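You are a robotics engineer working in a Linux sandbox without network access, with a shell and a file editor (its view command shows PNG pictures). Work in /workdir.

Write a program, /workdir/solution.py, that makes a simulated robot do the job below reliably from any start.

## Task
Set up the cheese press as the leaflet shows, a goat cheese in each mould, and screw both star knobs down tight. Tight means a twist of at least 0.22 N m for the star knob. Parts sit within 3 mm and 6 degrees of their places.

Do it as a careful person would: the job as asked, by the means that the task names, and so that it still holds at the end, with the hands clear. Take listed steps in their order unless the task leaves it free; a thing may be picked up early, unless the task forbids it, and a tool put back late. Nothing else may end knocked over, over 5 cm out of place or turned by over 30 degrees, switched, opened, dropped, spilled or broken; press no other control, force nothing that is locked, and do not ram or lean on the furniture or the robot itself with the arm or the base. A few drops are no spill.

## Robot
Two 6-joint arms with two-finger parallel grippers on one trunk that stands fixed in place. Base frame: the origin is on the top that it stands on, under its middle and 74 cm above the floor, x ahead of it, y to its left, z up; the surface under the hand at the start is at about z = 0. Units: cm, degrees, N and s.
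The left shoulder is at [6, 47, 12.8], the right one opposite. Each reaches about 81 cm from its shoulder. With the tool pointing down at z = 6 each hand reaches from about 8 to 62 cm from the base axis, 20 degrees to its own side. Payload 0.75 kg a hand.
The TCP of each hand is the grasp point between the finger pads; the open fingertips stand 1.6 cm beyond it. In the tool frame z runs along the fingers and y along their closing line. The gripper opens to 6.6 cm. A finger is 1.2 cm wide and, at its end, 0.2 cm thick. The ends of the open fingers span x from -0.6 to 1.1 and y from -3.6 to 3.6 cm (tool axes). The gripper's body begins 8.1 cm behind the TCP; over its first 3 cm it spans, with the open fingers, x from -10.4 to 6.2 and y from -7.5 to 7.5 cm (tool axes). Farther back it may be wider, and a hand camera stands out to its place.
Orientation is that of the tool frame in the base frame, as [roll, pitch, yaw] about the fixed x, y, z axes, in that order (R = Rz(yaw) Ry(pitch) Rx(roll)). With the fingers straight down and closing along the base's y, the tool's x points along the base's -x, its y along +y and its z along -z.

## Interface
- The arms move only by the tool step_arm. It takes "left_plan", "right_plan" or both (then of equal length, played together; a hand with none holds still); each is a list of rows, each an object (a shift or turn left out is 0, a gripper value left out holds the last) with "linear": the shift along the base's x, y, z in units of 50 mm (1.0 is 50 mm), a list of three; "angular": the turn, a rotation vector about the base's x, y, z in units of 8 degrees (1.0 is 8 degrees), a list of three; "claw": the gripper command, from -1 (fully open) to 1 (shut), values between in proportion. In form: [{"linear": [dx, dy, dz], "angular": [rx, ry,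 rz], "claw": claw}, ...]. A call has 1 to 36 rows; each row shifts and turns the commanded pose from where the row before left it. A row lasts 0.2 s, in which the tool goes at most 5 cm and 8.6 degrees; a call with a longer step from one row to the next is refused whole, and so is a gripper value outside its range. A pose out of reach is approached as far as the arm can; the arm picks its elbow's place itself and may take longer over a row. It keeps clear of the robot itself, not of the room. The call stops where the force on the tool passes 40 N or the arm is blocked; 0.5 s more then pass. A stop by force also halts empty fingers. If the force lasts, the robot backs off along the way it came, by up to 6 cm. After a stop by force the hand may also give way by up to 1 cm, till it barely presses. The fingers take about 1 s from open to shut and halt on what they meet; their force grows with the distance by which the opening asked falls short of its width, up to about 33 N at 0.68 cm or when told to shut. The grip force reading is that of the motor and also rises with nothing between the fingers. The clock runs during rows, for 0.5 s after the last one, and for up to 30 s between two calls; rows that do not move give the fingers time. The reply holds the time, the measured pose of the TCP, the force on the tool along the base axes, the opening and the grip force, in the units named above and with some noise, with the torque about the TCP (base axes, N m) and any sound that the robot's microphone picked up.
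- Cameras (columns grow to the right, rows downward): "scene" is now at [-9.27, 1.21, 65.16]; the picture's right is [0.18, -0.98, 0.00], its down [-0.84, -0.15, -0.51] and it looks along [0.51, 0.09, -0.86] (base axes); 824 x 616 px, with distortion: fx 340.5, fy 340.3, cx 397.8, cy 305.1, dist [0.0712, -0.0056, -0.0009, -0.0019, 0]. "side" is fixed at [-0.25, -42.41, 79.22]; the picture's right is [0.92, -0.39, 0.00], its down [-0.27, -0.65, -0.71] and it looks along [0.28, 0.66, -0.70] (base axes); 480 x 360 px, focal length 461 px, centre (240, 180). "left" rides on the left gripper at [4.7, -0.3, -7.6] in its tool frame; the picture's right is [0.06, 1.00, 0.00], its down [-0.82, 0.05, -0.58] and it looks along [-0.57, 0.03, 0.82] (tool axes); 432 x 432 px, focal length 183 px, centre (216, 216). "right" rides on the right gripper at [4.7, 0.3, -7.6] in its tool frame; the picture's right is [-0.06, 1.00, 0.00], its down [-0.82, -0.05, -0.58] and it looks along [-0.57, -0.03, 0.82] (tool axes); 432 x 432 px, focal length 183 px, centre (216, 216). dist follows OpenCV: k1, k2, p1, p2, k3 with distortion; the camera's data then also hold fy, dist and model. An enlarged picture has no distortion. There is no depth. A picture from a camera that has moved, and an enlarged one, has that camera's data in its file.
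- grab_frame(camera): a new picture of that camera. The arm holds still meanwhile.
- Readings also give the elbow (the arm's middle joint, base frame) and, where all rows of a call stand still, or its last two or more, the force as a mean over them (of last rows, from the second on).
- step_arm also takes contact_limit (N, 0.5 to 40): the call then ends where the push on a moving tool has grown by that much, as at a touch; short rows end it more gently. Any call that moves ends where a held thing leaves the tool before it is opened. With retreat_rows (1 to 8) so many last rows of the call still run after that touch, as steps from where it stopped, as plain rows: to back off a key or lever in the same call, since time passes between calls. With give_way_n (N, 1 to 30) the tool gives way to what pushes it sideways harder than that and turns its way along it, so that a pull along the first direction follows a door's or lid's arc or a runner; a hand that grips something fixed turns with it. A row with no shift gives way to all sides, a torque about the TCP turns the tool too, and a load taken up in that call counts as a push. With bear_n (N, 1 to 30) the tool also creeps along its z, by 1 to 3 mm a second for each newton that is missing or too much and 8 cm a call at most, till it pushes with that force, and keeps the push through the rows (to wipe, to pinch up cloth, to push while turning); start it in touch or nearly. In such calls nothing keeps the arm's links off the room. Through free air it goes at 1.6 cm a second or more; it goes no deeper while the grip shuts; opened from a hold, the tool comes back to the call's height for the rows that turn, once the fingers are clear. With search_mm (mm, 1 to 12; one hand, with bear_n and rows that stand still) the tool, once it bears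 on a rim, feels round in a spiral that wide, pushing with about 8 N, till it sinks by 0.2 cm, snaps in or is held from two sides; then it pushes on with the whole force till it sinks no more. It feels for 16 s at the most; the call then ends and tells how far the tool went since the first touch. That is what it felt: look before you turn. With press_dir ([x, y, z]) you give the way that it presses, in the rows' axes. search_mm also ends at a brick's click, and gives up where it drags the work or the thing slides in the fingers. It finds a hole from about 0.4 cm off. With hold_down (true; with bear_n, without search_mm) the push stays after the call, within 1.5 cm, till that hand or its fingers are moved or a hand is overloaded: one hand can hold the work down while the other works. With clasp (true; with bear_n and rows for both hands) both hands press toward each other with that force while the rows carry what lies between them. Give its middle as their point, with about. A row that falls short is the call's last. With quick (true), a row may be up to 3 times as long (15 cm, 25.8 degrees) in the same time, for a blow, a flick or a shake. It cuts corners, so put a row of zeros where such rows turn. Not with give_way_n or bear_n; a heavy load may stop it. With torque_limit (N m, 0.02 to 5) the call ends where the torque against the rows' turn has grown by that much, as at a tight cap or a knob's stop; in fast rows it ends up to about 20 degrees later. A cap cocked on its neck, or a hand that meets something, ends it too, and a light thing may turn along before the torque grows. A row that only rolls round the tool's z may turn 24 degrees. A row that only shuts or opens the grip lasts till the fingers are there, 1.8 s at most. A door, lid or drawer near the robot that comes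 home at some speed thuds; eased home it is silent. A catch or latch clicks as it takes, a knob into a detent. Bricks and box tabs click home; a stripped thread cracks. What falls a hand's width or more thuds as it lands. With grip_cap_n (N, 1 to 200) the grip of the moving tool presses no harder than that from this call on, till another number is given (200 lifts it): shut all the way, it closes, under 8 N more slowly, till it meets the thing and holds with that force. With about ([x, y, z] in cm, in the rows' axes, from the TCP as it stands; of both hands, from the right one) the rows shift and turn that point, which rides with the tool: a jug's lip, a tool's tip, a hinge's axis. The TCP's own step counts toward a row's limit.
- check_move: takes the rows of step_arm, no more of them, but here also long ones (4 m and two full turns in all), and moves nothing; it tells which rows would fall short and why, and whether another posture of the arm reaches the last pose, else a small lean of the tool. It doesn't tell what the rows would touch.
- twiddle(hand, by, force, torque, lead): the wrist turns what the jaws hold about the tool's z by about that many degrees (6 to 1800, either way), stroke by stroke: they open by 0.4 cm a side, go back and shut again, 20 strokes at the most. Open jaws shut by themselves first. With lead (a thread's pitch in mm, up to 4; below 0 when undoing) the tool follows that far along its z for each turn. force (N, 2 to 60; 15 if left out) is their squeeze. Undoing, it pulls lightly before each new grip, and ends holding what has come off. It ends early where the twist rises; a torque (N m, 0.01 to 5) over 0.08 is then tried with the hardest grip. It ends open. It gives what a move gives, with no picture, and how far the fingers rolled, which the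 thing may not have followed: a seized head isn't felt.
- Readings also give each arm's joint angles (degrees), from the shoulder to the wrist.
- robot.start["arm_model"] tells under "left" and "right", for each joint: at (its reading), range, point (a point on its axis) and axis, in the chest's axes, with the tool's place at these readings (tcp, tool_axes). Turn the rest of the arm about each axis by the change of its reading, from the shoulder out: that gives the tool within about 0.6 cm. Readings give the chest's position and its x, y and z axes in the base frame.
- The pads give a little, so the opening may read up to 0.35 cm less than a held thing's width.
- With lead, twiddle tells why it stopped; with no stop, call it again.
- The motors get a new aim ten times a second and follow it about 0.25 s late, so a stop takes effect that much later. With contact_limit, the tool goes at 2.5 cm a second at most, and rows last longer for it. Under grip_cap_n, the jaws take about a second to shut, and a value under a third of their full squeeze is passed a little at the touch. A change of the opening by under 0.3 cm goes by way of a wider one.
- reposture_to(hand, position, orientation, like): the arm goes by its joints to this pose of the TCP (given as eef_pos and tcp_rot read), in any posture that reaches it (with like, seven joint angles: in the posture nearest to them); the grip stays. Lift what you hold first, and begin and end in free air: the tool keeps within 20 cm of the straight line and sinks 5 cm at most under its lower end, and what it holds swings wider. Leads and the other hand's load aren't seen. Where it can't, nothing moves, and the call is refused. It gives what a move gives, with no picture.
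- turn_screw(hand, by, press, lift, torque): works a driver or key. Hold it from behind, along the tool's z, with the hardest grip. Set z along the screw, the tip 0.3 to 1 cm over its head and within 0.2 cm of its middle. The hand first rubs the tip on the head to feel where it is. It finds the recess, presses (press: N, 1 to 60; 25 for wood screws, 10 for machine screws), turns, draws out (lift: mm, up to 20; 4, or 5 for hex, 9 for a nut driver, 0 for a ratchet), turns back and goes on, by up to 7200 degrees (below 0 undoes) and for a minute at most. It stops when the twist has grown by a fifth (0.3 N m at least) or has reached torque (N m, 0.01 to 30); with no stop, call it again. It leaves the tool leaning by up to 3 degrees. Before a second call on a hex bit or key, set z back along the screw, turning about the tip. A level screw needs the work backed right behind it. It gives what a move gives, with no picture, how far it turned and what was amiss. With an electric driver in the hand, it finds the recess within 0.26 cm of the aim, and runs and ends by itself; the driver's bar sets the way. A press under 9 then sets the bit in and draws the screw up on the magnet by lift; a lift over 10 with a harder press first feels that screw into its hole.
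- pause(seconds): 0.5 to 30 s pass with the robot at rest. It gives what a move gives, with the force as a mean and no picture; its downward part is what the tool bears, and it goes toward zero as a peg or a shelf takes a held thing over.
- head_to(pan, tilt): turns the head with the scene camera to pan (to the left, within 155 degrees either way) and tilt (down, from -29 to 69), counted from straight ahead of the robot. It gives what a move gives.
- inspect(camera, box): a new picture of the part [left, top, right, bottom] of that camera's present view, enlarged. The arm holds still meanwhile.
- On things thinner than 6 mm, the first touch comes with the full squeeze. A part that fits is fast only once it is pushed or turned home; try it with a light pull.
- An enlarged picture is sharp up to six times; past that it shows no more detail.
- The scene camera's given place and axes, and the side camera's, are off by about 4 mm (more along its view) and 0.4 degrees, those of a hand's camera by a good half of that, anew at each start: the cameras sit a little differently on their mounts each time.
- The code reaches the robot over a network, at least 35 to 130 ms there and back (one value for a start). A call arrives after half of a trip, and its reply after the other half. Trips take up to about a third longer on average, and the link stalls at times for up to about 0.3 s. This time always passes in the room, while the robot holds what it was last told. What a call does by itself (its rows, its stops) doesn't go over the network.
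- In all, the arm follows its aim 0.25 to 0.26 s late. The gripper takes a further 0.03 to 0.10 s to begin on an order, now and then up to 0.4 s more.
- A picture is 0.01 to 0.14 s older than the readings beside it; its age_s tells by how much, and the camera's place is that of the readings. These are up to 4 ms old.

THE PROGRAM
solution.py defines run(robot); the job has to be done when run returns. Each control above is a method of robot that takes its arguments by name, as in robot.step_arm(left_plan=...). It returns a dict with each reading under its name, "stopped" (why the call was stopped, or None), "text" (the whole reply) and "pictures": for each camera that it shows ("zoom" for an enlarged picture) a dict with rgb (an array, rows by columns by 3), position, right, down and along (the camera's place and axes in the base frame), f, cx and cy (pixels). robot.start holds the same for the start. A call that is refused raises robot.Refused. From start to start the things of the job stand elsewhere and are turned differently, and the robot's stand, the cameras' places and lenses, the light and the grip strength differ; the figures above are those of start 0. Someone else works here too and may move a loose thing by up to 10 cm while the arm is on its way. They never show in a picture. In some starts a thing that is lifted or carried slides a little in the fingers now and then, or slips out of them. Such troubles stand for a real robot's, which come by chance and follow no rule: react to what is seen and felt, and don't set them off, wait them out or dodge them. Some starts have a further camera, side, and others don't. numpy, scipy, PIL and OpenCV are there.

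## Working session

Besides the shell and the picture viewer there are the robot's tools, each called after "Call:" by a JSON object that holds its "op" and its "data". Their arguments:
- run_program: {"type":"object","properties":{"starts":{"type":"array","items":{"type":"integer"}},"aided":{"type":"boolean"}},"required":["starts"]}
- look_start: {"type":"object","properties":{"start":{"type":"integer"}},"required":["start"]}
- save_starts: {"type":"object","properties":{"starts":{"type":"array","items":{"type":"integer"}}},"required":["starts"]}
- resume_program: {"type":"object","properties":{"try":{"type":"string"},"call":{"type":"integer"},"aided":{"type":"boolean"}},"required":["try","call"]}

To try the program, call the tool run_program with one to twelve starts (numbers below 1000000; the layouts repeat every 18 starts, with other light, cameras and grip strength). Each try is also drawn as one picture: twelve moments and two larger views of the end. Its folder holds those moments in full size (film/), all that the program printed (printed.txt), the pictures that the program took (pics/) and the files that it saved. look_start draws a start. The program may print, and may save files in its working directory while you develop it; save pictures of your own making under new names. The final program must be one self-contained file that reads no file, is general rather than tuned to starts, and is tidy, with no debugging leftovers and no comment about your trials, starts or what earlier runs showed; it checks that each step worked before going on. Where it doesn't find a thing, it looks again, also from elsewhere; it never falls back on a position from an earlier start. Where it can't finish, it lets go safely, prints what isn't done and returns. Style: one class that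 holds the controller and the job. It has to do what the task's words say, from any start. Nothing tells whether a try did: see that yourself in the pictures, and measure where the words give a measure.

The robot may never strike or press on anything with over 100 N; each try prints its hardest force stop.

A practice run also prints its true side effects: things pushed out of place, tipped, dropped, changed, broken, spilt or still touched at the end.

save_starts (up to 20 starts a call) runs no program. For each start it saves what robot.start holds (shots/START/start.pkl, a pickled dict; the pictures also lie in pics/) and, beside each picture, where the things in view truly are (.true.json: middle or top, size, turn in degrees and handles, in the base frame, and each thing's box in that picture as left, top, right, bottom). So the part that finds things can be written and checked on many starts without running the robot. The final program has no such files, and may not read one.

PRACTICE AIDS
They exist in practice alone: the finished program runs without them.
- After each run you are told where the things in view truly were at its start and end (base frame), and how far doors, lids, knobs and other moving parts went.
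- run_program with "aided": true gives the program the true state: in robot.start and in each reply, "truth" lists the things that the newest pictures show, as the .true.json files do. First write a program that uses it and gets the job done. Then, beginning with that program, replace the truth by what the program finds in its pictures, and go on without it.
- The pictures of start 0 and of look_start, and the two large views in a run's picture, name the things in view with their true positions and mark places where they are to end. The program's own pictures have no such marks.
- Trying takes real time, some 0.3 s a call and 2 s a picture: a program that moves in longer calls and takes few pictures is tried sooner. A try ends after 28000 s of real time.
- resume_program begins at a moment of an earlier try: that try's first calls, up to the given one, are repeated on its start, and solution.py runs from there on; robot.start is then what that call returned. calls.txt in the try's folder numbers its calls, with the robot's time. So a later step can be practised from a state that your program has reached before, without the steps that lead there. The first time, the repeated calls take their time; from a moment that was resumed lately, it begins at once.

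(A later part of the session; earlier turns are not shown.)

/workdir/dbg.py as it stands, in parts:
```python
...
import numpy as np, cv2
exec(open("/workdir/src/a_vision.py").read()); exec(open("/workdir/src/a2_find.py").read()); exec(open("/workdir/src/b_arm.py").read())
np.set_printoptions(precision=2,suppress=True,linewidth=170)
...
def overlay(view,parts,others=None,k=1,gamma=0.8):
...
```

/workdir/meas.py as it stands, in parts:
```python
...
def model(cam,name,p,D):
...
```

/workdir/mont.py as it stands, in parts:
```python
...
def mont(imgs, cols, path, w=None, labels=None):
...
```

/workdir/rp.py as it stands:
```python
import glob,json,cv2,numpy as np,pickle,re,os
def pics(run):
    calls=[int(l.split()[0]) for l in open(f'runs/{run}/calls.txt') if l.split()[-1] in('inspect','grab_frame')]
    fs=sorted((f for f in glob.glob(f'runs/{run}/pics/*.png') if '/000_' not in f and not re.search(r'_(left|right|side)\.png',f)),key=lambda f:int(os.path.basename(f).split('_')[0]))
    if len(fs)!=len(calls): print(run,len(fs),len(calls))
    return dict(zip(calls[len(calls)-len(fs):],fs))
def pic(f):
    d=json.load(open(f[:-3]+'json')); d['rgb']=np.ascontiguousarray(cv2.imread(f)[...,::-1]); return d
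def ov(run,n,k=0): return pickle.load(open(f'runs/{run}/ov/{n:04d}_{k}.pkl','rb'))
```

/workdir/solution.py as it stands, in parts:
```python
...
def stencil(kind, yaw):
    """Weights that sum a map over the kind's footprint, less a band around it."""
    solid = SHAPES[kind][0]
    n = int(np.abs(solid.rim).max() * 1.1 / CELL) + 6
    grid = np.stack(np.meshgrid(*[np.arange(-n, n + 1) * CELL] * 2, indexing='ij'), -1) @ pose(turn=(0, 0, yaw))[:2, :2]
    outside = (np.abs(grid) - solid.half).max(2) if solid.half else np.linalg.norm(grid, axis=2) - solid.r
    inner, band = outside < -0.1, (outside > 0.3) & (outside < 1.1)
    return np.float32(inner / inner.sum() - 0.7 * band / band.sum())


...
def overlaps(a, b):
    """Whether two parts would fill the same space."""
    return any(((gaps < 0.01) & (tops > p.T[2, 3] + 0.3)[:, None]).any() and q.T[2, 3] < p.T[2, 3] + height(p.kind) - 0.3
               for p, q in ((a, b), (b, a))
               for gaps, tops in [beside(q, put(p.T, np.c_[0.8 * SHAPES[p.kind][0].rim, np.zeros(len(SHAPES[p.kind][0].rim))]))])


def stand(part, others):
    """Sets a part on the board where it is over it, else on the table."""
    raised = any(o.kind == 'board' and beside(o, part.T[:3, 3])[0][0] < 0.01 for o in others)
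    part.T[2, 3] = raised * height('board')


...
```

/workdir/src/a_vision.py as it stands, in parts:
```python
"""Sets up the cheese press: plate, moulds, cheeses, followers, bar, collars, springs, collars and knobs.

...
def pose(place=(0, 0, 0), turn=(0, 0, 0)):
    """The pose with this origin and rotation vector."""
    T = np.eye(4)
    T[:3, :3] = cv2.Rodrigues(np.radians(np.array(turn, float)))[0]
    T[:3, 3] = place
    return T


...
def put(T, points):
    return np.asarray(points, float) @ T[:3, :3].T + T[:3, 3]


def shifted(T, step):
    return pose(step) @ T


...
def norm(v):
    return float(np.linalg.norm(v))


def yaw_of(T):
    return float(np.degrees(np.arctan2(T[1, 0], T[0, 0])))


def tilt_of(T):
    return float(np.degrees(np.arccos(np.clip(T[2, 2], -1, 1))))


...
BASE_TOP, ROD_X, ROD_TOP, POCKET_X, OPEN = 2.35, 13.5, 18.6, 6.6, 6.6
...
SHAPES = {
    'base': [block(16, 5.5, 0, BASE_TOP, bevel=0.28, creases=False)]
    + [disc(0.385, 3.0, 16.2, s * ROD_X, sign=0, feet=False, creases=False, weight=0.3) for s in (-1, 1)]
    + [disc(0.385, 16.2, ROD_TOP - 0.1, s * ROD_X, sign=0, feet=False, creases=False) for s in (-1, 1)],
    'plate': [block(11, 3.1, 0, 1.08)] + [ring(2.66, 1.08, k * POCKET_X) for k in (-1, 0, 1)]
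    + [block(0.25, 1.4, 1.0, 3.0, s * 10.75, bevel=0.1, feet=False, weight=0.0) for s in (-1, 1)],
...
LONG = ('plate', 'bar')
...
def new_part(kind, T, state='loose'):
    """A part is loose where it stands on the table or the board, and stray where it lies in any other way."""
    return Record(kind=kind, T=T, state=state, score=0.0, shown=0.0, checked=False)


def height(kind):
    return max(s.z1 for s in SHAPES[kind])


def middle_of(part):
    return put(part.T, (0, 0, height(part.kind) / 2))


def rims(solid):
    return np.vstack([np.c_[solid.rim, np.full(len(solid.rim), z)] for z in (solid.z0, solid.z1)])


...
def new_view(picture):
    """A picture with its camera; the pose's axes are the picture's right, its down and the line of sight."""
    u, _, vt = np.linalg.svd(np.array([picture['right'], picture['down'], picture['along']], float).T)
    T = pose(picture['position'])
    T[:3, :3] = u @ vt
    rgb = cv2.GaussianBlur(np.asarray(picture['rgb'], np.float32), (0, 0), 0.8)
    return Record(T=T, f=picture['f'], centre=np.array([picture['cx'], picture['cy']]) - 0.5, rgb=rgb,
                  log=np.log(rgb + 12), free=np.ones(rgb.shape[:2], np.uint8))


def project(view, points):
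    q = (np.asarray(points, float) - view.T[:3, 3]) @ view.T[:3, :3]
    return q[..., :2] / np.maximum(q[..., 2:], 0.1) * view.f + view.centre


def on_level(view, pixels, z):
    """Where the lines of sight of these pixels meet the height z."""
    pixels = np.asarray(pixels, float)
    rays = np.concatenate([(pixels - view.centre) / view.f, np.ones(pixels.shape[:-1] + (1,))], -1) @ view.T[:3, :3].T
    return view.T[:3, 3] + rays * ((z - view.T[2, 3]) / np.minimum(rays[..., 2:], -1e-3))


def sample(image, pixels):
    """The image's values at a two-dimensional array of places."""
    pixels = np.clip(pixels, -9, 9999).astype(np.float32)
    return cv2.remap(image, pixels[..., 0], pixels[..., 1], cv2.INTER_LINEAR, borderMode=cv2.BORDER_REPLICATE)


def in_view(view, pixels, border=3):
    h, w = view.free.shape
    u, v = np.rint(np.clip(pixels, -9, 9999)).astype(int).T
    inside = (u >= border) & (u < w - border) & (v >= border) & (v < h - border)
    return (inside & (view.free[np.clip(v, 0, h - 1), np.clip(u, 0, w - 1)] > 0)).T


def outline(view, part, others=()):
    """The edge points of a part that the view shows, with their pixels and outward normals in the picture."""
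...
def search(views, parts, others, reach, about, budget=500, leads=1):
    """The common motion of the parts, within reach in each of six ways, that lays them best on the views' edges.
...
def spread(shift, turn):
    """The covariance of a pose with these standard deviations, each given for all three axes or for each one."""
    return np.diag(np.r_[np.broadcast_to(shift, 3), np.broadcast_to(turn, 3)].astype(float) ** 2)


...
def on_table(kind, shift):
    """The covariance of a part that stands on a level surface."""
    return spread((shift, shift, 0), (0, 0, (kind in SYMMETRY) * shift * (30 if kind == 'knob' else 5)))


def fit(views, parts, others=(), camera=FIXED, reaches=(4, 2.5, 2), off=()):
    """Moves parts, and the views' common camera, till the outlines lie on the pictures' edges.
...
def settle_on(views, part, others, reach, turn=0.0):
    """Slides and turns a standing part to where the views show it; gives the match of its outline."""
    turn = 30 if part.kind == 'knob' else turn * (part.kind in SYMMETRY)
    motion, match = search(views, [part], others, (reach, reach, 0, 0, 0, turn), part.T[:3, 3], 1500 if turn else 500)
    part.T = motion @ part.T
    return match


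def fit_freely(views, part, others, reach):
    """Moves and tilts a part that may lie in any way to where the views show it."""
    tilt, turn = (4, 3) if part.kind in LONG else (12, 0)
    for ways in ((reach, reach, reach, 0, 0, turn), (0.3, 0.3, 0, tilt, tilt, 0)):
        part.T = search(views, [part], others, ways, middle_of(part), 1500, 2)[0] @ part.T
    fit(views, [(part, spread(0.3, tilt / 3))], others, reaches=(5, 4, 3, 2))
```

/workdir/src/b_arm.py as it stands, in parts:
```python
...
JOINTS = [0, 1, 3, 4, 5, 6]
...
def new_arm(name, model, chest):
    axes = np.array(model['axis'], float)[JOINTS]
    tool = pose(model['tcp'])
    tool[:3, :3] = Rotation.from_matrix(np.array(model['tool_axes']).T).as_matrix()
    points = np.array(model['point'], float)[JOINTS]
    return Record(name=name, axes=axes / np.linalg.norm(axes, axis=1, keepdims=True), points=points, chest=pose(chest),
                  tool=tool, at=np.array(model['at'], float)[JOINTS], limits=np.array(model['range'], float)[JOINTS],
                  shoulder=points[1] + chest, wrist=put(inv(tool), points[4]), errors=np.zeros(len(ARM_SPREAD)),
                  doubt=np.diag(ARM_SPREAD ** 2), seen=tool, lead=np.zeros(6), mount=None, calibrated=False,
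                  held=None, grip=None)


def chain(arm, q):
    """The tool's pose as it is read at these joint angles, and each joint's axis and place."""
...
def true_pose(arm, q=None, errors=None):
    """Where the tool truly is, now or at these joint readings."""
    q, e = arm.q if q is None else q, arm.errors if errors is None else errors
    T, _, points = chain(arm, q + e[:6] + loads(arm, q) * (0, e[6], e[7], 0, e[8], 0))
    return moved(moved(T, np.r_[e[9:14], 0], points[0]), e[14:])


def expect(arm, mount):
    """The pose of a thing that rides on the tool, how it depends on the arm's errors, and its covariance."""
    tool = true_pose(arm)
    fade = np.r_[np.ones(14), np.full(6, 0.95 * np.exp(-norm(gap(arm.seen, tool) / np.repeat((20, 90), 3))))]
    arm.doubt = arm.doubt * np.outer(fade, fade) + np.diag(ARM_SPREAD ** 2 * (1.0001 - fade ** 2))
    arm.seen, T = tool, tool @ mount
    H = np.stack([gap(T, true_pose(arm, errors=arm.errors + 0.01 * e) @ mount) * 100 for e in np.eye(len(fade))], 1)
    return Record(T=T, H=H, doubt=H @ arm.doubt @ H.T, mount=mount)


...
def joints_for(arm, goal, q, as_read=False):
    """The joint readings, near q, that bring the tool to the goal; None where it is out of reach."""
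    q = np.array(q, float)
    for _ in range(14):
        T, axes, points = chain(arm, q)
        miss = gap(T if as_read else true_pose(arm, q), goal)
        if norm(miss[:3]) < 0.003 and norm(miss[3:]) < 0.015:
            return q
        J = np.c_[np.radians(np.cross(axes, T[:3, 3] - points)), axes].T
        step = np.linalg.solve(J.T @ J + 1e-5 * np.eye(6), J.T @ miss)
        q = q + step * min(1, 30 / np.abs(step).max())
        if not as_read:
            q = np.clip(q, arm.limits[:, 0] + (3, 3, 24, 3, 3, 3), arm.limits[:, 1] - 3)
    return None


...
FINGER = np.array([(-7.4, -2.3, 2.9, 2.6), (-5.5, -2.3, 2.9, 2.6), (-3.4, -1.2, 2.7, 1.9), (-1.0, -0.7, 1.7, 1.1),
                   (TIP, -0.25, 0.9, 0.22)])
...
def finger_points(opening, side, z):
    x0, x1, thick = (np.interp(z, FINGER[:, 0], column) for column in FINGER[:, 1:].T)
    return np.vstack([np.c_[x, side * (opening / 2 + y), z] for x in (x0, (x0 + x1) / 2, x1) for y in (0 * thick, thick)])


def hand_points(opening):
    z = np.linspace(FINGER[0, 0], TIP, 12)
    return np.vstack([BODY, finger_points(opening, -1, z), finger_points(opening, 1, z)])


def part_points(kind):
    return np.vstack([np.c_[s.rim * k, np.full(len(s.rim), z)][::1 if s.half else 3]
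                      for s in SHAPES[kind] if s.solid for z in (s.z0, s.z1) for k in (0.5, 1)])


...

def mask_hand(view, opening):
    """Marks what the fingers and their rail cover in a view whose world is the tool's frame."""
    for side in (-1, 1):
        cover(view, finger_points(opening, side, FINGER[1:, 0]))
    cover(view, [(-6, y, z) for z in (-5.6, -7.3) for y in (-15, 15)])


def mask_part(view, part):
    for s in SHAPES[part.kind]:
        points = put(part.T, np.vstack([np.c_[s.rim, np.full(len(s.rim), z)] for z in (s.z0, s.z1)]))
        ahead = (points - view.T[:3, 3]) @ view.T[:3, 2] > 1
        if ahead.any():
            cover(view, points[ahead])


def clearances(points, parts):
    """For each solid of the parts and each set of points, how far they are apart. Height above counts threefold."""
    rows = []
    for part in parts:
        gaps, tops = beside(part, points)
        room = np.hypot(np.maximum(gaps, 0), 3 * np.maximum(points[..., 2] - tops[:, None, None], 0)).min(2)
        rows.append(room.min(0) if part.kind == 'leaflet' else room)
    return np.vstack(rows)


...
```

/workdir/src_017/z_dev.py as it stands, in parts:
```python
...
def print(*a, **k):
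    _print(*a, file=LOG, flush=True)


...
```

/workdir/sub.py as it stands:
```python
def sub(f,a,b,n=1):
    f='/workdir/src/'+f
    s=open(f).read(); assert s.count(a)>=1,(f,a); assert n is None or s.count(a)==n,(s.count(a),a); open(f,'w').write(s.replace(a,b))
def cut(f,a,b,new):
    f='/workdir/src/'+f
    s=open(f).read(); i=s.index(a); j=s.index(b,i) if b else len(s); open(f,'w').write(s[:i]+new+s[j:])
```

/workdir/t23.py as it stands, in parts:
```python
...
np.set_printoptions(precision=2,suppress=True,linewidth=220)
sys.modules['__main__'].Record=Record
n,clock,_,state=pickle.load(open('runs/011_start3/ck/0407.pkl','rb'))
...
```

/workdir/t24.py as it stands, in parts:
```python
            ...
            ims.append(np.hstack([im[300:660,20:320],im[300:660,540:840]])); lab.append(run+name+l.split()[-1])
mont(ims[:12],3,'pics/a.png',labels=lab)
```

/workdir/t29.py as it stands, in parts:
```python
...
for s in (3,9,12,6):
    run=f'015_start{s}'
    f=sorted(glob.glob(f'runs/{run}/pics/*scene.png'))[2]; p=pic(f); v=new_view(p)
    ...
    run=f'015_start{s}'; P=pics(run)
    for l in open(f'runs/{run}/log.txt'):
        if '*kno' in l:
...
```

```bash
cd /workdir && cat > src/a2_find.py <<'E'


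# ---------------------------------------------------------------- finding parts anywhere on the table

CELL = 0.25
TABLE = np.stack(np.meshgrid(np.arange(0, 64, CELL), np.arange(-38, 62, CELL), [0], indexing='ij'), -1)[:, :, 0]
# Colours against the table's, in log units: brightness, red over green, yellow over blue.
HUE_AXES = np.float32([(1 / 6, 1 / 6, 1 / 6), (1, -1, 0), (0.5, 0.5, -1)])
HUES = {'table': (0, 0, 0), 'wood': (-0.12, 0.16, 0.24), 'teal': (-0.15, -0.5, -0.43), 'grey': (-0.33, -0.07, -0.15),
        'cream': (0.18, -0.05, 0.05), 'yellow': (-0.1, 0.11, 0.55), 'red': (-0.33, 0.54, 0.16),
        'blue': (-0.18, -0.29, -0.49)}
# For each kind, in the order of search: its colour, and the height at which that fills its footprint.
LOOKS = {'base': ('wood', BASE_TOP), 'plate': ('teal', 1), 'bar': ('wood', 1.2), 'board': ('blue', 1),
         'mould': ('grey', 5.6), 'cheese': ('cream', 3.8), 'follower': ('yellow', 0.75), 'spring': ('red', 1.8),
         'knob': ('grey', 1.9), 'collar': ('grey', 0.5)}
# The tilts in which a lost part of each kind is looked for.
TILTS = {'mould': (0, 22, 45, 68, 90, 115, 180), 'cheese': (0, 22, 45, 68, 90), 'follower': (0, 25, 50, 85, 113, 150),
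         'spring': (0, 35, 65, 90), 'collar': (0, 25, 55, 90), 'knob': (0, 25, 50, 90, 150, 180)}


def beside(part, points):
    """For each solid of a part and each point, the level distance between them, and the solids' tops."""
    gaps, tops = [], []
    for s in SHAPES[part.kind]:
        if not s.solid:
            continue
        corners = put(part.T, rims(s))
        tops.append(corners[:, 2].max())
        if s.r and abs(part.T[2, 2]) > 0.999:
            gaps.append(np.linalg.norm(points[..., :2] - corners[:, :2].mean(0), axis=-1) - s.r)
            continue
        x, y = part.T[:2, 2 if s.r else 0]
        axes = np.array([(x, -y), (y, x)]) / np.hypot(x, y)
        Q, corners = points[..., :2] @ axes, corners[:, :2] @ axes
        gaps.append(np.linalg.norm(Q - np.clip(Q, corners.min(0), corners.max(0)), axis=-1))
    return np.array(gaps), np.array(tops)


def part_points(kind):
    return np.vstack([rims(s)[::1 if s.half else 3] * (k, k, 1) for s in SHAPES[kind] if s.solid for k in (0.5, 1)])


def lowest(part):
    return put(part.T, part_points(part.kind))[:, 2].min()


def overlaps(a, b):
    """Whether two parts would fill the same space."""
    for p, q in ((a, b), (b, a)):
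        points = put(p.T, rims(SHAPES[p.kind][0]) * (0.8, 0.8, 1))
        gaps, tops = beside(q, points)
        if ((gaps < 0.01) & (tops[:, None] > points[:, 2].min() + 0.3)).any() and lowest(q) < points[:, 2].max() - 0.3:
            return True
    return False


def stand(part, others):
    """Sets a part on the board where it is over it, else on the table."""
    raised = any(o.kind == 'board' and beside(o, part.T[:3, 3])[0][0] < 0.01 for o in others)
    part.T[2, 3] = raised * height('board')


def silhouette(view, clouds, grow=0):
    """The pixels that lie between the points of any of these clouds."""
    inside = np.zeros_like(view.free)
    for points in clouds:
        points = points[(points - view.T[:3, 3]) @ view.T[:3, 2] > 1]
        if len(points):
            hull = cv2.convexHull(np.clip(project(view, points), -9000, 9000).astype(np.int32))
            cv2.fillConvexPoly(inside, hull, 1)
            cv2.polylines(inside, [hull], True, 1, 1 + 2 * int(grow))
    return inside > 0


def clouds_of(parts):
    return [put(p.T, rims(s)) for p in parts for s in SHAPES[p.kind] if s.solid]


def cover(view, clouds):
    """Marks what lies between the points of each cloud as hidden."""
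    view.free[silhouette(view, clouds, 1 + view.f / 160)] = 0


def colour_map(view, kind):
    """How likely each pixel of a view of the table is to show the kind's colour."""
    if view.hues is None:
        view.hues = cv2.resize(view.log, None, fx=0.5, fy=0.5, interpolation=cv2.INTER_AREA) @ HUE_AXES.T
        pixels = project(view, TABLE[::3, ::3]) / 2
        shown = in_view(view, 2 * pixels, 0)
        if shown.sum() > 100:
            view.hues -= np.median(sample(view.hues, pixels)[shown], 0)
            hues = sample(view.hues, pixels)[shown]
            bare = (np.abs(hues) < (0.2, 0.05, 0.06)).all(1)
            a, b, c = np.linalg.lstsq(np.c_[pixels[shown], np.ones(len(hues))][bare], hues[bare, 0], rcond=None)[0]
            v, u = np.indices(view.hues.shape[:2])
            view.hues[..., 0] -= a * u + b * v + c
    votes = {name: 1 / (((view.hues - np.float32(hue)) ** 2).sum(2) + 0.002) ** 2 for name, hue in HUES.items()}
    return cv2.resize(votes[LOOKS[kind][0]] / sum(votes.values()), view.free.shape[::-1])


def stencil(kind, yaw):
    """Weights that sum a map over the kind's footprint, less a band around it."""
    solid = SHAPES[kind][0]
    n = int(np.abs(solid.rim).max() * 1.1 / CELL) + 6
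    grid = np.stack(np.meshgrid(*[np.arange(-n, n + 1) * CELL] * 2, indexing='ij'), -1) @ pose(turn=(0, 0, yaw))[:2, :2]
    outside = (np.abs(grid) - solid.half).max(2) if solid.half else np.linalg.norm(grid, axis=2) - solid.r
    inner, band = outside < -0.1, (outside > 0.3) & (outside < 1.1)
    return np.float32(inner / inner.sum() - 0.7 * band / band.sum())


def candidates(views, maps, kind, foot):
    """The likeliest places for upright parts of this kind, with how well the views' maps fit there."""
    share, count = np.zeros((2,) + TABLE.shape[:2], np.float32)
    for view, likeness in zip(views, maps):
        pixels = project(view, TABLE + (0, 0, foot + LOOKS[kind][1]))
        shown = in_view(view, pixels, 0)
        share += shown * sample(likeness, pixels)
        count += shown
    share /= np.maximum(count, 1)
    yaws = np.arange(0, 180, 4) if SHAPES[kind][0].half else [0]
    sums = np.stack([cv2.filter2D(share, -1, stencil(kind, yaw), borderType=cv2.BORDER_CONSTANT) for yaw in yaws])
    best = sums.max(0)
    for _ in range(3 if len(yaws) > 1 else 14):
        cell = np.unravel_index(best.argmax(), best.shape)
        if best[cell] < 0.12:
            return
        yield new_part(kind, pose(TABLE[cell] + (0, 0, foot), (0, 0, yaws[sums[:, cell[0], cell[1]].argmax()]))), best[cell]
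        best[np.linalg.norm(TABLE - TABLE[cell], axis=2) < 2.5] = 0


def find_parts(views, wanted, known, least=0.6):
    """Up to the wanted number of each kind that stand on the table or the board, apart from the known parts."""
    found = []
    for kind in filter(wanted.get, LOOKS):
        around, tried = known + found, []
        maps = [colour_map(view, kind) for view in views]
        feet = (height('board'), 0) if kind == 'cheese' else (0,)
        for part, colour in (pair for foot in feet for pair in candidates(views, maps, kind, foot)):
            sure = [p for merit, p in tried if merit > 0.78]
            if len(sure) >= wanted[kind]:
                break
            if any(overlaps(part, other) for other in around + sure):
                continue
            for _ in feet:
                stand(part, around)
                match = settle_on(views, part, around + [part], 0.9, 4)
            if match > 0.4 and not any(overlaps(part, other) for other in around + sure):
                fit(views, [(part, on_table(kind, 0.3))], around + [part], reaches=(4, 2.5))
                tried.append((0.6 * part.score + 0.25 * match + 0.15 * colour, part))
        for merit, part in sorted(tried, key=lambda pair: -pair[0]):
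            room = sum(p.kind == kind for p in found) < wanted[kind] and not any(overlaps(part, p) for p in found)
            if room and merit > least - 0.15 * (kind == 'board'):
                found.append(part)
    return found


def find_leaflet(views):
    """The sheet that leans behind the parts."""
    sheet = new_part('sheet', pose((53, 14, 0), (0, -62, 0)))
    sheet.T = search(views, [sheet], [], (8, 12, 0, 0, 0, 3), sheet.T[:3, 3], 6000, 5)[0] @ sheet.T
    fit(views, [(sheet, spread((0.5, 0.5, 0), (0, 2, 1)))], reaches=(7, 5, 3))
    return sheet


def clues(view, kind, colour, known):
    """The pixels around which the view has the kind's colour, or edges, that the known parts don't account for."""
    edges = np.hypot(*(cv2.Sobel(view.log, -1, *way) / 8 for way in ((1, 0), (0, 1)))).max(2)
    alike = [p for p in known if LOOKS[p.kind][0] == LOOKS[kind][0]]
    clue = 3 * np.clip(edges / 0.02 - 0.5, 0, 1) * ~silhouette(view, clouds_of(known), 4)
    clue += colour * ~silhouette(view, clouds_of(alike), 3)
    size = SHAPES[kind][0].r * view.f / (1.15 * view.T[2, 3])
    clue = cv2.GaussianBlur(np.float32(clue * view.free * silhouette(view, [TABLE[::8, ::8].reshape(-1, 3)])), (0, 0), 0.7 * size)
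    for _ in range(4):
        v, u = np.unravel_index(clue.argmax(), clue.shape)
        if clue[v, u] > 0.15:
            yield np.array([u, v])
        cv2.circle(clue, (int(u), int(v)), int(1.3 * size), 0, -1)


def feet_at(view, pixel, kind, known):
    """The heights of the surfaces on which a part that is seen at this pixel may lie."""
    levels = np.arange(0, 13, 0.4)
    places = np.array([on_level(view, pixel, z + height(kind) / 2) for z in levels])
    under = [np.where(gaps < 1, tops[:, None], 0) for gaps, tops in (beside(p, places) for p in known)]
    under = np.vstack([0 * levels] + under)
    near = np.abs(under - levels) < 0.3
    feet = []
    for z in np.unique(under[near]):
        if not feet or z > feet[-1] + 1.5:
            feet.append(z)
    return feet


def guesses(view, kind, colour, known):
    """Poses in which a lost part may lie, each with the reach of a search around it."""
    if kind in LONG:
        colour = colour * ~silhouette(view, clouds_of(p for p in known if LOOKS[p.kind][0] == LOOKS[kind][0]))
        for foot in (0.5, 2.8, 5.6, 11):
            for part, _ in candidates([view], [colour], kind, foot):
                for tilt in itertools.product((-20, 0, 20), (-14, -7, 0, 7, 14), [0]):
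                    yield part.T @ pose(turn=tilt), (1.5, 1.5, 0, 0, 0, 4)
        return
    for pixel in clues(view, kind, colour, known):
        for foot, tilt in itertools.product(feet_at(view, pixel, kind, known), TILTS[kind]):
            for way in np.linspace(0, 360, int(15 * np.sin(np.radians(tilt))) + 1, endpoint=False):
                part = new_part(kind, pose(turn=(0, 0, way)) @ pose(turn=(0, tilt, 0)))
                middle = middle_of(part)
                yield shifted(part.T, on_level(view, pixel, foot + middle[2] - lowest(part)) - middle), (1.6, 1.6, 0, 0, 0, 0)


def find_stray(views, kind, known, more=()):
    """The best sighting of a part that may lie anywhere and in any way, also at the further poses given, and its merit."""
    best = None, 0
    for view in views:
        colour, tried = colour_map(view, kind), []
        for T, reach in [(T, (0.3, 0.3, 0, 0, 0, 0)) for T in more] + list(guesses(view, kind, colour, known)):
            part = new_part(kind, T, 'stray')
            around = [p for p in known if beside(p, T[:3, 3])[0].min() < 14] + [part]
            motion, match = search([view], [part], around, reach, middle_of(part), 250)
            part.T = motion @ T
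            tried.append((match, part, around))
        for match, part, around in sorted(tried, key=lambda trial: -trial[0])[:16]:
            fit_freely([view], part, around, 0.4)
            face = silhouette(view, clouds_of([part])) & (view.free > 0)
            merit = 0.6 * part.score + 0.15 * match + 0.25 * min(2 * colour[face].sum() / max(face.sum(), 1), 1)
            if merit > best[1] and lowest(part) > -1:
                best = part, merit
    return best
E
python3 - <<'E'
from sub import *
sub('a_vision.py',"log=np.log(rgb + 12), free","log=np.log(rgb + 12), hues=None, free")
f='b_arm.py'
sub(f,"""    arm.seen, T = tool, tool @ mount
""","""    arm.errors = arm.errors * fade
    arm.seen, T = tool, true_pose(arm) @ mount
""")
sub(f,"""    points = np.array(model['point'], float)[JOINTS]
""","""    points = np.array(model['point'], float)[JOINTS]
    limits = np.array(model['range'], float)[JOINTS] + (3, -3)
    limits[[2, 4], 0] = 26, 18
""")
sub(f,"limits=np.array(model['range'], float)[JOINTS],\n                  shoulder=points[1] + chest, wrist","limits=limits, shoulder=points[1] + chest,\n                  wrist")
sub(f,"q = np.clip(q, arm.limits[:, 0] + (3, 3, 24, 3, 3, 3), arm.limits[:, 1] - 3)","q = np.clip(q, *arm.limits.T)")
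cut(f,"def part_points","def clearances",'''def mask_hand(view, opening):
    """Marks what the fingers and their rail cover in a view whose world is the tool's frame."""
    rail = np.array([(-6, y, z) for z in (-5.6, -7.3) for y in (-15, 15)])
    cover(view, [rail] + [finger_points(opening, side, FINGER[1:, 0]) for side in (-1, 1)])


def mask_arm(view, arm):
    """Marks what an arm covers."""
    joints, cube = chain(arm, arm.q)[2][[1, 2, 4]], np.array(list(itertools.product((-3, 3), repeat=3)))
    links = [np.vstack([a + cube, b + cube]) for a, b in zip(joints, joints[1:])]
    cover(view, links + [put(true_pose(arm), hand_points(arm.opening))])


''')
E
cat > t32.py <<'E'
from dbg import *
from rp import *
from mont import mont
import sys,time
WANTED = dict(base=1, plate=1, bar=1, board=1, mould=3, cheese=3, follower=3, spring=2, knob=2, collar=4)
def load(run,n,k=0):
    o=ov(run,n,k); P=pics(run); vs=[]
    for j,d in enumerate(o['views']):
        v=new_view(pic(P[n-len(o['views'])+1+j])); v.T=d['T']; vs.append(v)
    return vs,[new_part(k,T,st) for k,T,st in o['parts']],o
def surveys(run): return [int(l.split()[0]) for l in open(f'runs/{run}/log.txt') if ' survey ' in l]
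def hide_sheet(vs,sh):
    for v in vs: cover(v,[put(sh.T,[(x,y,0) for x in (0,30) for y in (-21,21)])])
if __name__=='__main__':
    ims=[]
    for s in (0,1,2,3,4,5,6,7,9,10,11,12):
        run=f'015_start{s}'; n=surveys(run)[0]; P=pics(run)
        vs=[new_view(pic(P[n-1+j])) for j in range(2)]
        t=time.time(); sh=find_leaflet(vs); t1=time.time()-t
        ims.append(overlay(vs[0],[sh])[:250]); hide_sheet(vs,sh)
        ps=find_parts(vs,WANTED,[],0.45)
        old=[new_part(k,T) for k,T,_ in ov(run,n)['parts']]
        print(s,sh.T[:3,3],round(tilt_of(sh.T),1),round(yaw_of(sh.T),1),round(sh.score,2),'%.1f %.1f'%(t1,time.time()-t),len(ps),len(old),[(p.kind,p.T[:2,3]) for p in ps if min(norm(p.T[:3,3]-o.T[:3,3])+9*(o.kind!=p.kind) for o in old)>1],'min %.2f'%min(p.score for p in ps))
    mont(ims,3,'pics/a.png',w=550)
E
python3 t32.py
```

```text
0 [50.23 13.19  0.  ] 61.9 -0.0 0.95 0.2 3.1 21 21 [] min 0.48
1 [50.72 13.6   0.  ] 61.2 -0.6 1.0 0.1 2.4 21 21 [] min 0.49
2 [50.51 12.77  0.  ] 66.4 -0.5 0.92 0.2 2.5 21 21 [] min 0.66
3 [51.   12.72  0.  ] 65.2 0.2 0.93 0.2 2.6 21 21 [] min 0.32
4 [52.34 12.67  0.  ] 55.6 0.7 0.87 0.2 2.5 21 21 [] min 0.63
5 [50.96 12.27  0.  ] 58.3 1.2 0.98 0.1 2.4 21 21 [] min 0.49
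6 [51.57 13.73  0.  ] 59.1 -0.5 0.99 0.1 2.4 21 21 [] min 0.61
7 [51.77 13.76  0.  ] 61.0 0.5 0.99 0.3 3.7 21 21 [] min 0.65
9 [51.14 18.33  0.  ] 58.6 -0.1 1.0 0.2 3.5 21 20 [('cheese', array([19.  , 36.37]))] min 0.45
10 [51.44 10.87  0.  ] 60.7 0.5 1.0 0.4 4.0 21 21 [] min 0.47
11 [50.49 12.75  0.  ] 62.8 -0.5 0.95 0.4 3.6 21 21 [('cheese', array([20.18, 35.82]))] min 0.49
12 [50.76 11.68  0.  ] 60.1 0.8 1.0 0.5 4.0 21 21 [] min 0.46
```

```bash
cd /workdir && ls runs/014_start16 runs/014_start8 | head -20; ls runs/014_start16/ov | tail -3; grep -h " survey " runs/015_start1/log.txt runs/015_start4/log.txt runs/015_start6/log.txt runs/015_start7/log.txt runs/015_start10/log.txt | cut -c1-70; grep " survey " runs/014_start16/printed.txt | cut -c1-50
```

```text
runs/014_start16:
calls.txt
ck
film
film.png
ov
pics
plays.pkl
printed.txt
solution.py

runs/014_start8:
calls.txt
ck
film
film.png
ov
pics
plays.pkl
printed.txt
0375_0.pkl
0382_0.jpg
0382_0.pkl
   6    8 survey {} bas(21.2,2.0):0.78 pla(34.1,-4.8):0.99 bar(46.6,4.
 183  183 survey {} bas(21.2,2.0):0.49 pla(21.2,2.4):0.81 bar(46.7,4.6
 479  484 survey {} bas(21.2,2.0):0.32 pla(21.2,2.4):0.62 bar(46.8,4.8
 550  554 survey {} bas(21.2,2.0):0.19 pla(21.2,2.4):0.51 bar(29.4,49.
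 566  576 survey {} bas(21.2,2.0):0.18 pla(21.2,2.4):0.53 bar(29.5,49.
 583  599 survey {} bas(21.2,2.0):0.17 pla(21.2,2.4):0.54 bar(29.2,49.
 593  615 survey {'bar': 1, 'spring': 2, 'knob': 1} bas(21.2,2.0):0.22
 601  624 survey {'bar': 1, 'spring': 2, 'knob': 1} bas(21.2,2.0):0.22
   6    9 survey {} bas(17.9,2.5):0.73 pla(31.0,-5.8):0.99 bar(47.2,3.
   6    8 survey {} bas(17.3,5.8):0.73 pla(32.8,2.0):1.00 bar(46.1,-0.
 375  359 survey {} bas(17.3,5.8):0.63 pla(17.4,5.9):0.86 bar(46.0,-0.
 426  419 survey {} bas(17.3,5.8):0.61 pla(17.4,5.9):0.90 bar(46.0,-0.
 434  429 survey {} bas(17.3,5.8):0.62 pla(17.4,5.9):0.90 bar(46.0,-0.
 442  439 survey {} bas(17.3,5.8):0.62 pla(17.4,5.9):0.91 bar(46.0,-0.
 449  448 survey {} bas(17.3,5.8):0.61 pla(17.4,5.9):0.91 bar(46.0,-0.
 456  456 survey {} bas(17.3,5.8):0.61 pla(17.4,5.9):0.90 bar(46.0,-0.
   6   11 survey {} bas(17.8,4.6):0.79 pla(33.1,1.7):1.00 bar(46.8,4.7
  28   41 survey {} bas(17.8,4.6):0.79 bar(46.7,4.8):1.00 boa(31.6,36.
 457  461 survey {} bas(17.8,4.6):0.60 bar(46.9,4.8):1.00 boa(31.6,36.
 547  550 survey {} bas(17.8,4.6):0.08 bar(29.5,49.2):0.63 boa(31.3,36
 563  571 survey {} bas(17.8,4.6):0.06 bar(29.6,49.0):0.13 boa(31.2,36
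 579  592 survey {} bas(17.8,4.6):0.05 bar(29.2,49.0):0.31 boa(31.2,36
 596  614 survey {} bas(17.8,4.6):0.05 bar(29.1,49.0):0.11 boa(31.2,36
 612  636 survey {} bas(17.8,4.6):0.04 bar(29.0,49.0):0.29 boa(31.2,36
   6   11 survey {} bas(20.4,4.7):0.78 pla(34.5,0.4):1.00 bar(48.0,3.4
 521  518 survey {} bas(20.4,4.7):0.70 pla(20.5,4.8):0.87 bar(29.5,49.
 558  557 survey {'knob': 1} bas(20.4,4.7):0.19 pla(20.5,4.8):0.00 bar
 574  579 survey {'knob': 1} bas(20.4,4.7):0.16 pla(20.5,4.8):0.00 bar
 589  600 survey {'knob': 1} bas(20.4,4.7):0.17 pla(20.5,4.8):0.00 bar
 605  622 survey {'knob': 1} bas(20.4,4.7):0.18 pla(20.5,4.8):0.00 bar
   6   10 survey {} bas(22.3,3.6):0.72 pla(39.3,2.
 218  216 survey {'cheese': 1} bas(22.3,3.6):0.71 
 244  245 survey {'cheese': 1} bas(22.3,3.6):0.71 
 354  359 survey {'cheese': 1} bas(22.3,3.6):0.61 
 361  367 survey {'cheese': 1} bas(22.3,3.6):0.62 
 368  376 survey {'cheese': 1} bas(22.3,3.6):0.64 
 375  385 survey {'cheese': 1} bas(22.3,3.6):0.65 
 382  394 survey {'cheese': 1} bas(22.3,3.6):0.64 
```

```bash
cd /workdir && cat > t33.py <<'E'
from t32 import *
ims=[]
for run,n,kind,idx in (('014_start16',244,'cheese',None),('014_start8',51,'plate',None),('015_start2',67,'plate',None),('015_start0',178,'mould',(18.3,12.5)),('015_start1',593,'spring',None),('015_start1',593,'bar',None)):
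    vs,ps,o=load(run,n)
    if idx: ps=[p for p in ps if not(p.kind==kind and norm(p.T[:2,3]-idx)<1)]
    hide_sheet(vs,find_leaflet(vs))
    for a in o['arms']:
        a=Record(**a)
        if len(a.errors)<20: a.errors=np.r_[a.errors,a.local]
        for v in vs: mask_arm(v,a)
    t=time.time()
    part,merit=find_stray(vs,kind,ps)
    print(run,kind,part.T[:3,3],part.T[:3,2],round(yaw_of(part.T)),'%.2f %.2f %.1fs'%(merit,part.score,time.time()-t), middle_of(part))
    for tr in o.get('truth') or []:
        if NAMES.get(tr['name'])==kind and norm(np.array(tr['centre'])-middle_of(part))<4: print('    ',tr['centre'],tr['yaw'],tr.get('tilt'))
    v=max(vs,key=lambda v:len(outline(v,part).P)); im=overlay(v,[part],ps+[part]); c=np.clip(project(v,middle_of(part)),(200,150),(624,466)).astype(int)
    ims.append(im[c[1]-150:c[1]+150,c[0]-200:c[0]+200])
mont(ims,3,'pics/a.png',w=600)
E
python3 t33.py
```

```text
014_start16 cheese [51.76 27.97  2.16] [-0.7  -0.71 -0.02] 45 0.82 0.98 3.9s [50.43 26.61  2.12]
     [49.6, 27.0, 2.1] 135.0 90
014_start8 plate [17.17  3.11  2.57] [-0.01  0.02  1.  ] 107 0.99 0.99 11.3s [17.15  3.14  4.07]
     [17.1, 2.9, 4.2] -73.0 1
015_start2 plate [17.2   5.88  2.61] [ 0.01 -0.04  1.  ] 100 0.99 1.00 10.6s [17.21  5.81  4.11]
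     [17.3, 6.0, 4.2] -80.0 1
015_start0 mould [ 9.67 44.24  2.83] [ 0.69 -0.71 -0.14] 153 0.58 0.47 4.7s [11.61 42.26  2.43]
015_start1 spring [42.51 16.37  1.02] [ 0.91  0.4  -0.12] -133 0.92 0.90 1.8s [44.1  17.08  0.81]
015_start1 bar [41.75  9.34  2.77] [-0.47 -0.11  0.88] 118 0.72 0.59 10.6s [41.39  9.25  3.45]
     [42.3, 9.2, 1.9] -58.0 56
```

View /workdir/pics/a.png

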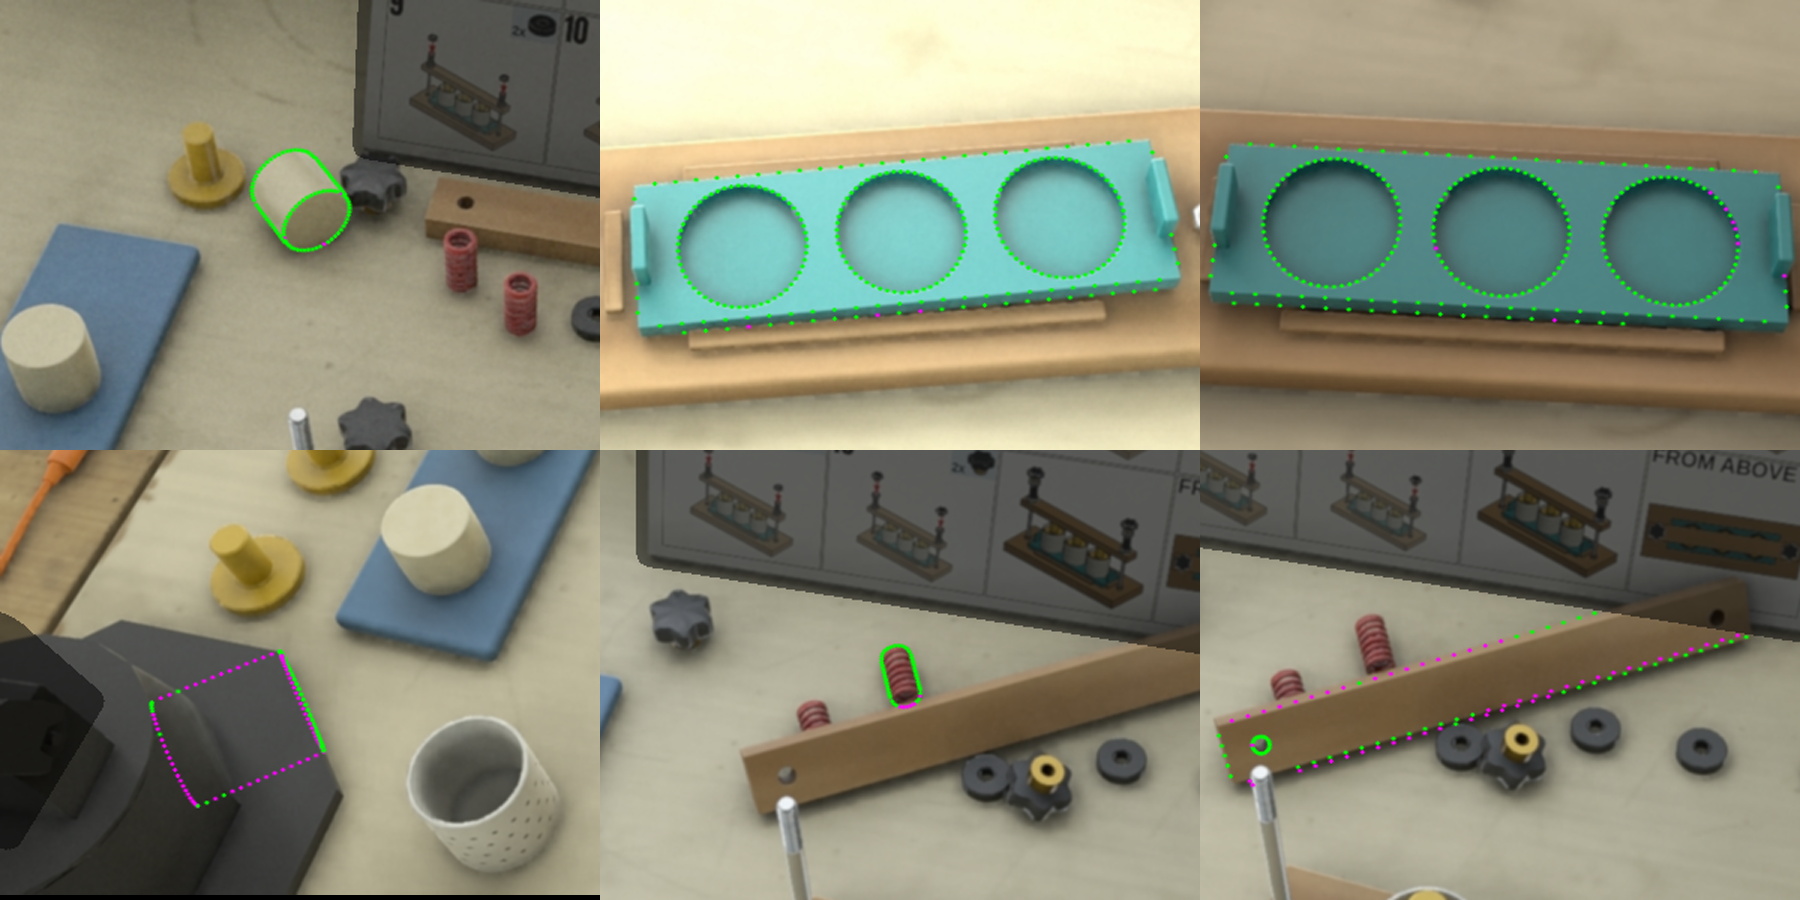

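```bash
cd /workdir && cat > t34.py <<'E'
from t32 import *
ims=[]
FIX=[new_part('turret',pose((6,47,0))),new_part('turret',pose((6,-47,0))),new_part('trunk',pose())]
vs,ps,o=load('015_start0',178)
print([(p.kind,p.T[:3,3],p.state) for p in ps if p.kind=='mould'],[(t['centre'],t['tilt']) for t in o['truth'] if 'mould' in t['name']])
ps=[p for p in ps if not(p.kind=='mould' and norm(p.T[:2,3]-(18.3,12.5))<1)]
hide_sheet(vs,find_leaflet(vs))
for v in vs: cover(v,clouds_of(FIX))
part,merit=find_stray(vs,'mould',ps); print(part.T[:3,3],part.T[:3,2],merit,part.score)
ims.append(overlay(vs[1],ps+[part])[216:616,:700])
for run,n in (('015_start1',479),('015_start10',521)):
    vs,ps,o=load(run,n); ims.append(overlay(vs[1],[p for p in ps if p.state!='held'])[216:616,:700])
ims.append(overlay(vs[0],[],[])[216:616,:700]); 
for v in vs: cover(v,clouds_of(FIX))
ims[-1]=overlay(vs[0],[],[])[216:616,:700]
mont(ims,2,'pics/a.png',w=900)
E
python3 t34.py
```

```text
[('mould', array([10.68, 29.55,  0.  ]), 'loose'), ('mould', array([18.35, 12.49,  2.82]), 'set'), ('mould', array([27.57, 22.33,  0.  ]), 'loose')] [([10.8, 29.2, 2.8], 0), ([27.7, 21.9, 2.8], 0), ([18.7, 12.0, 6.0], 1)]
[10.55 13.29  1.88] [ 0.9  -0.37  0.24] 0.3849139988929591 0.4013376110865746
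```

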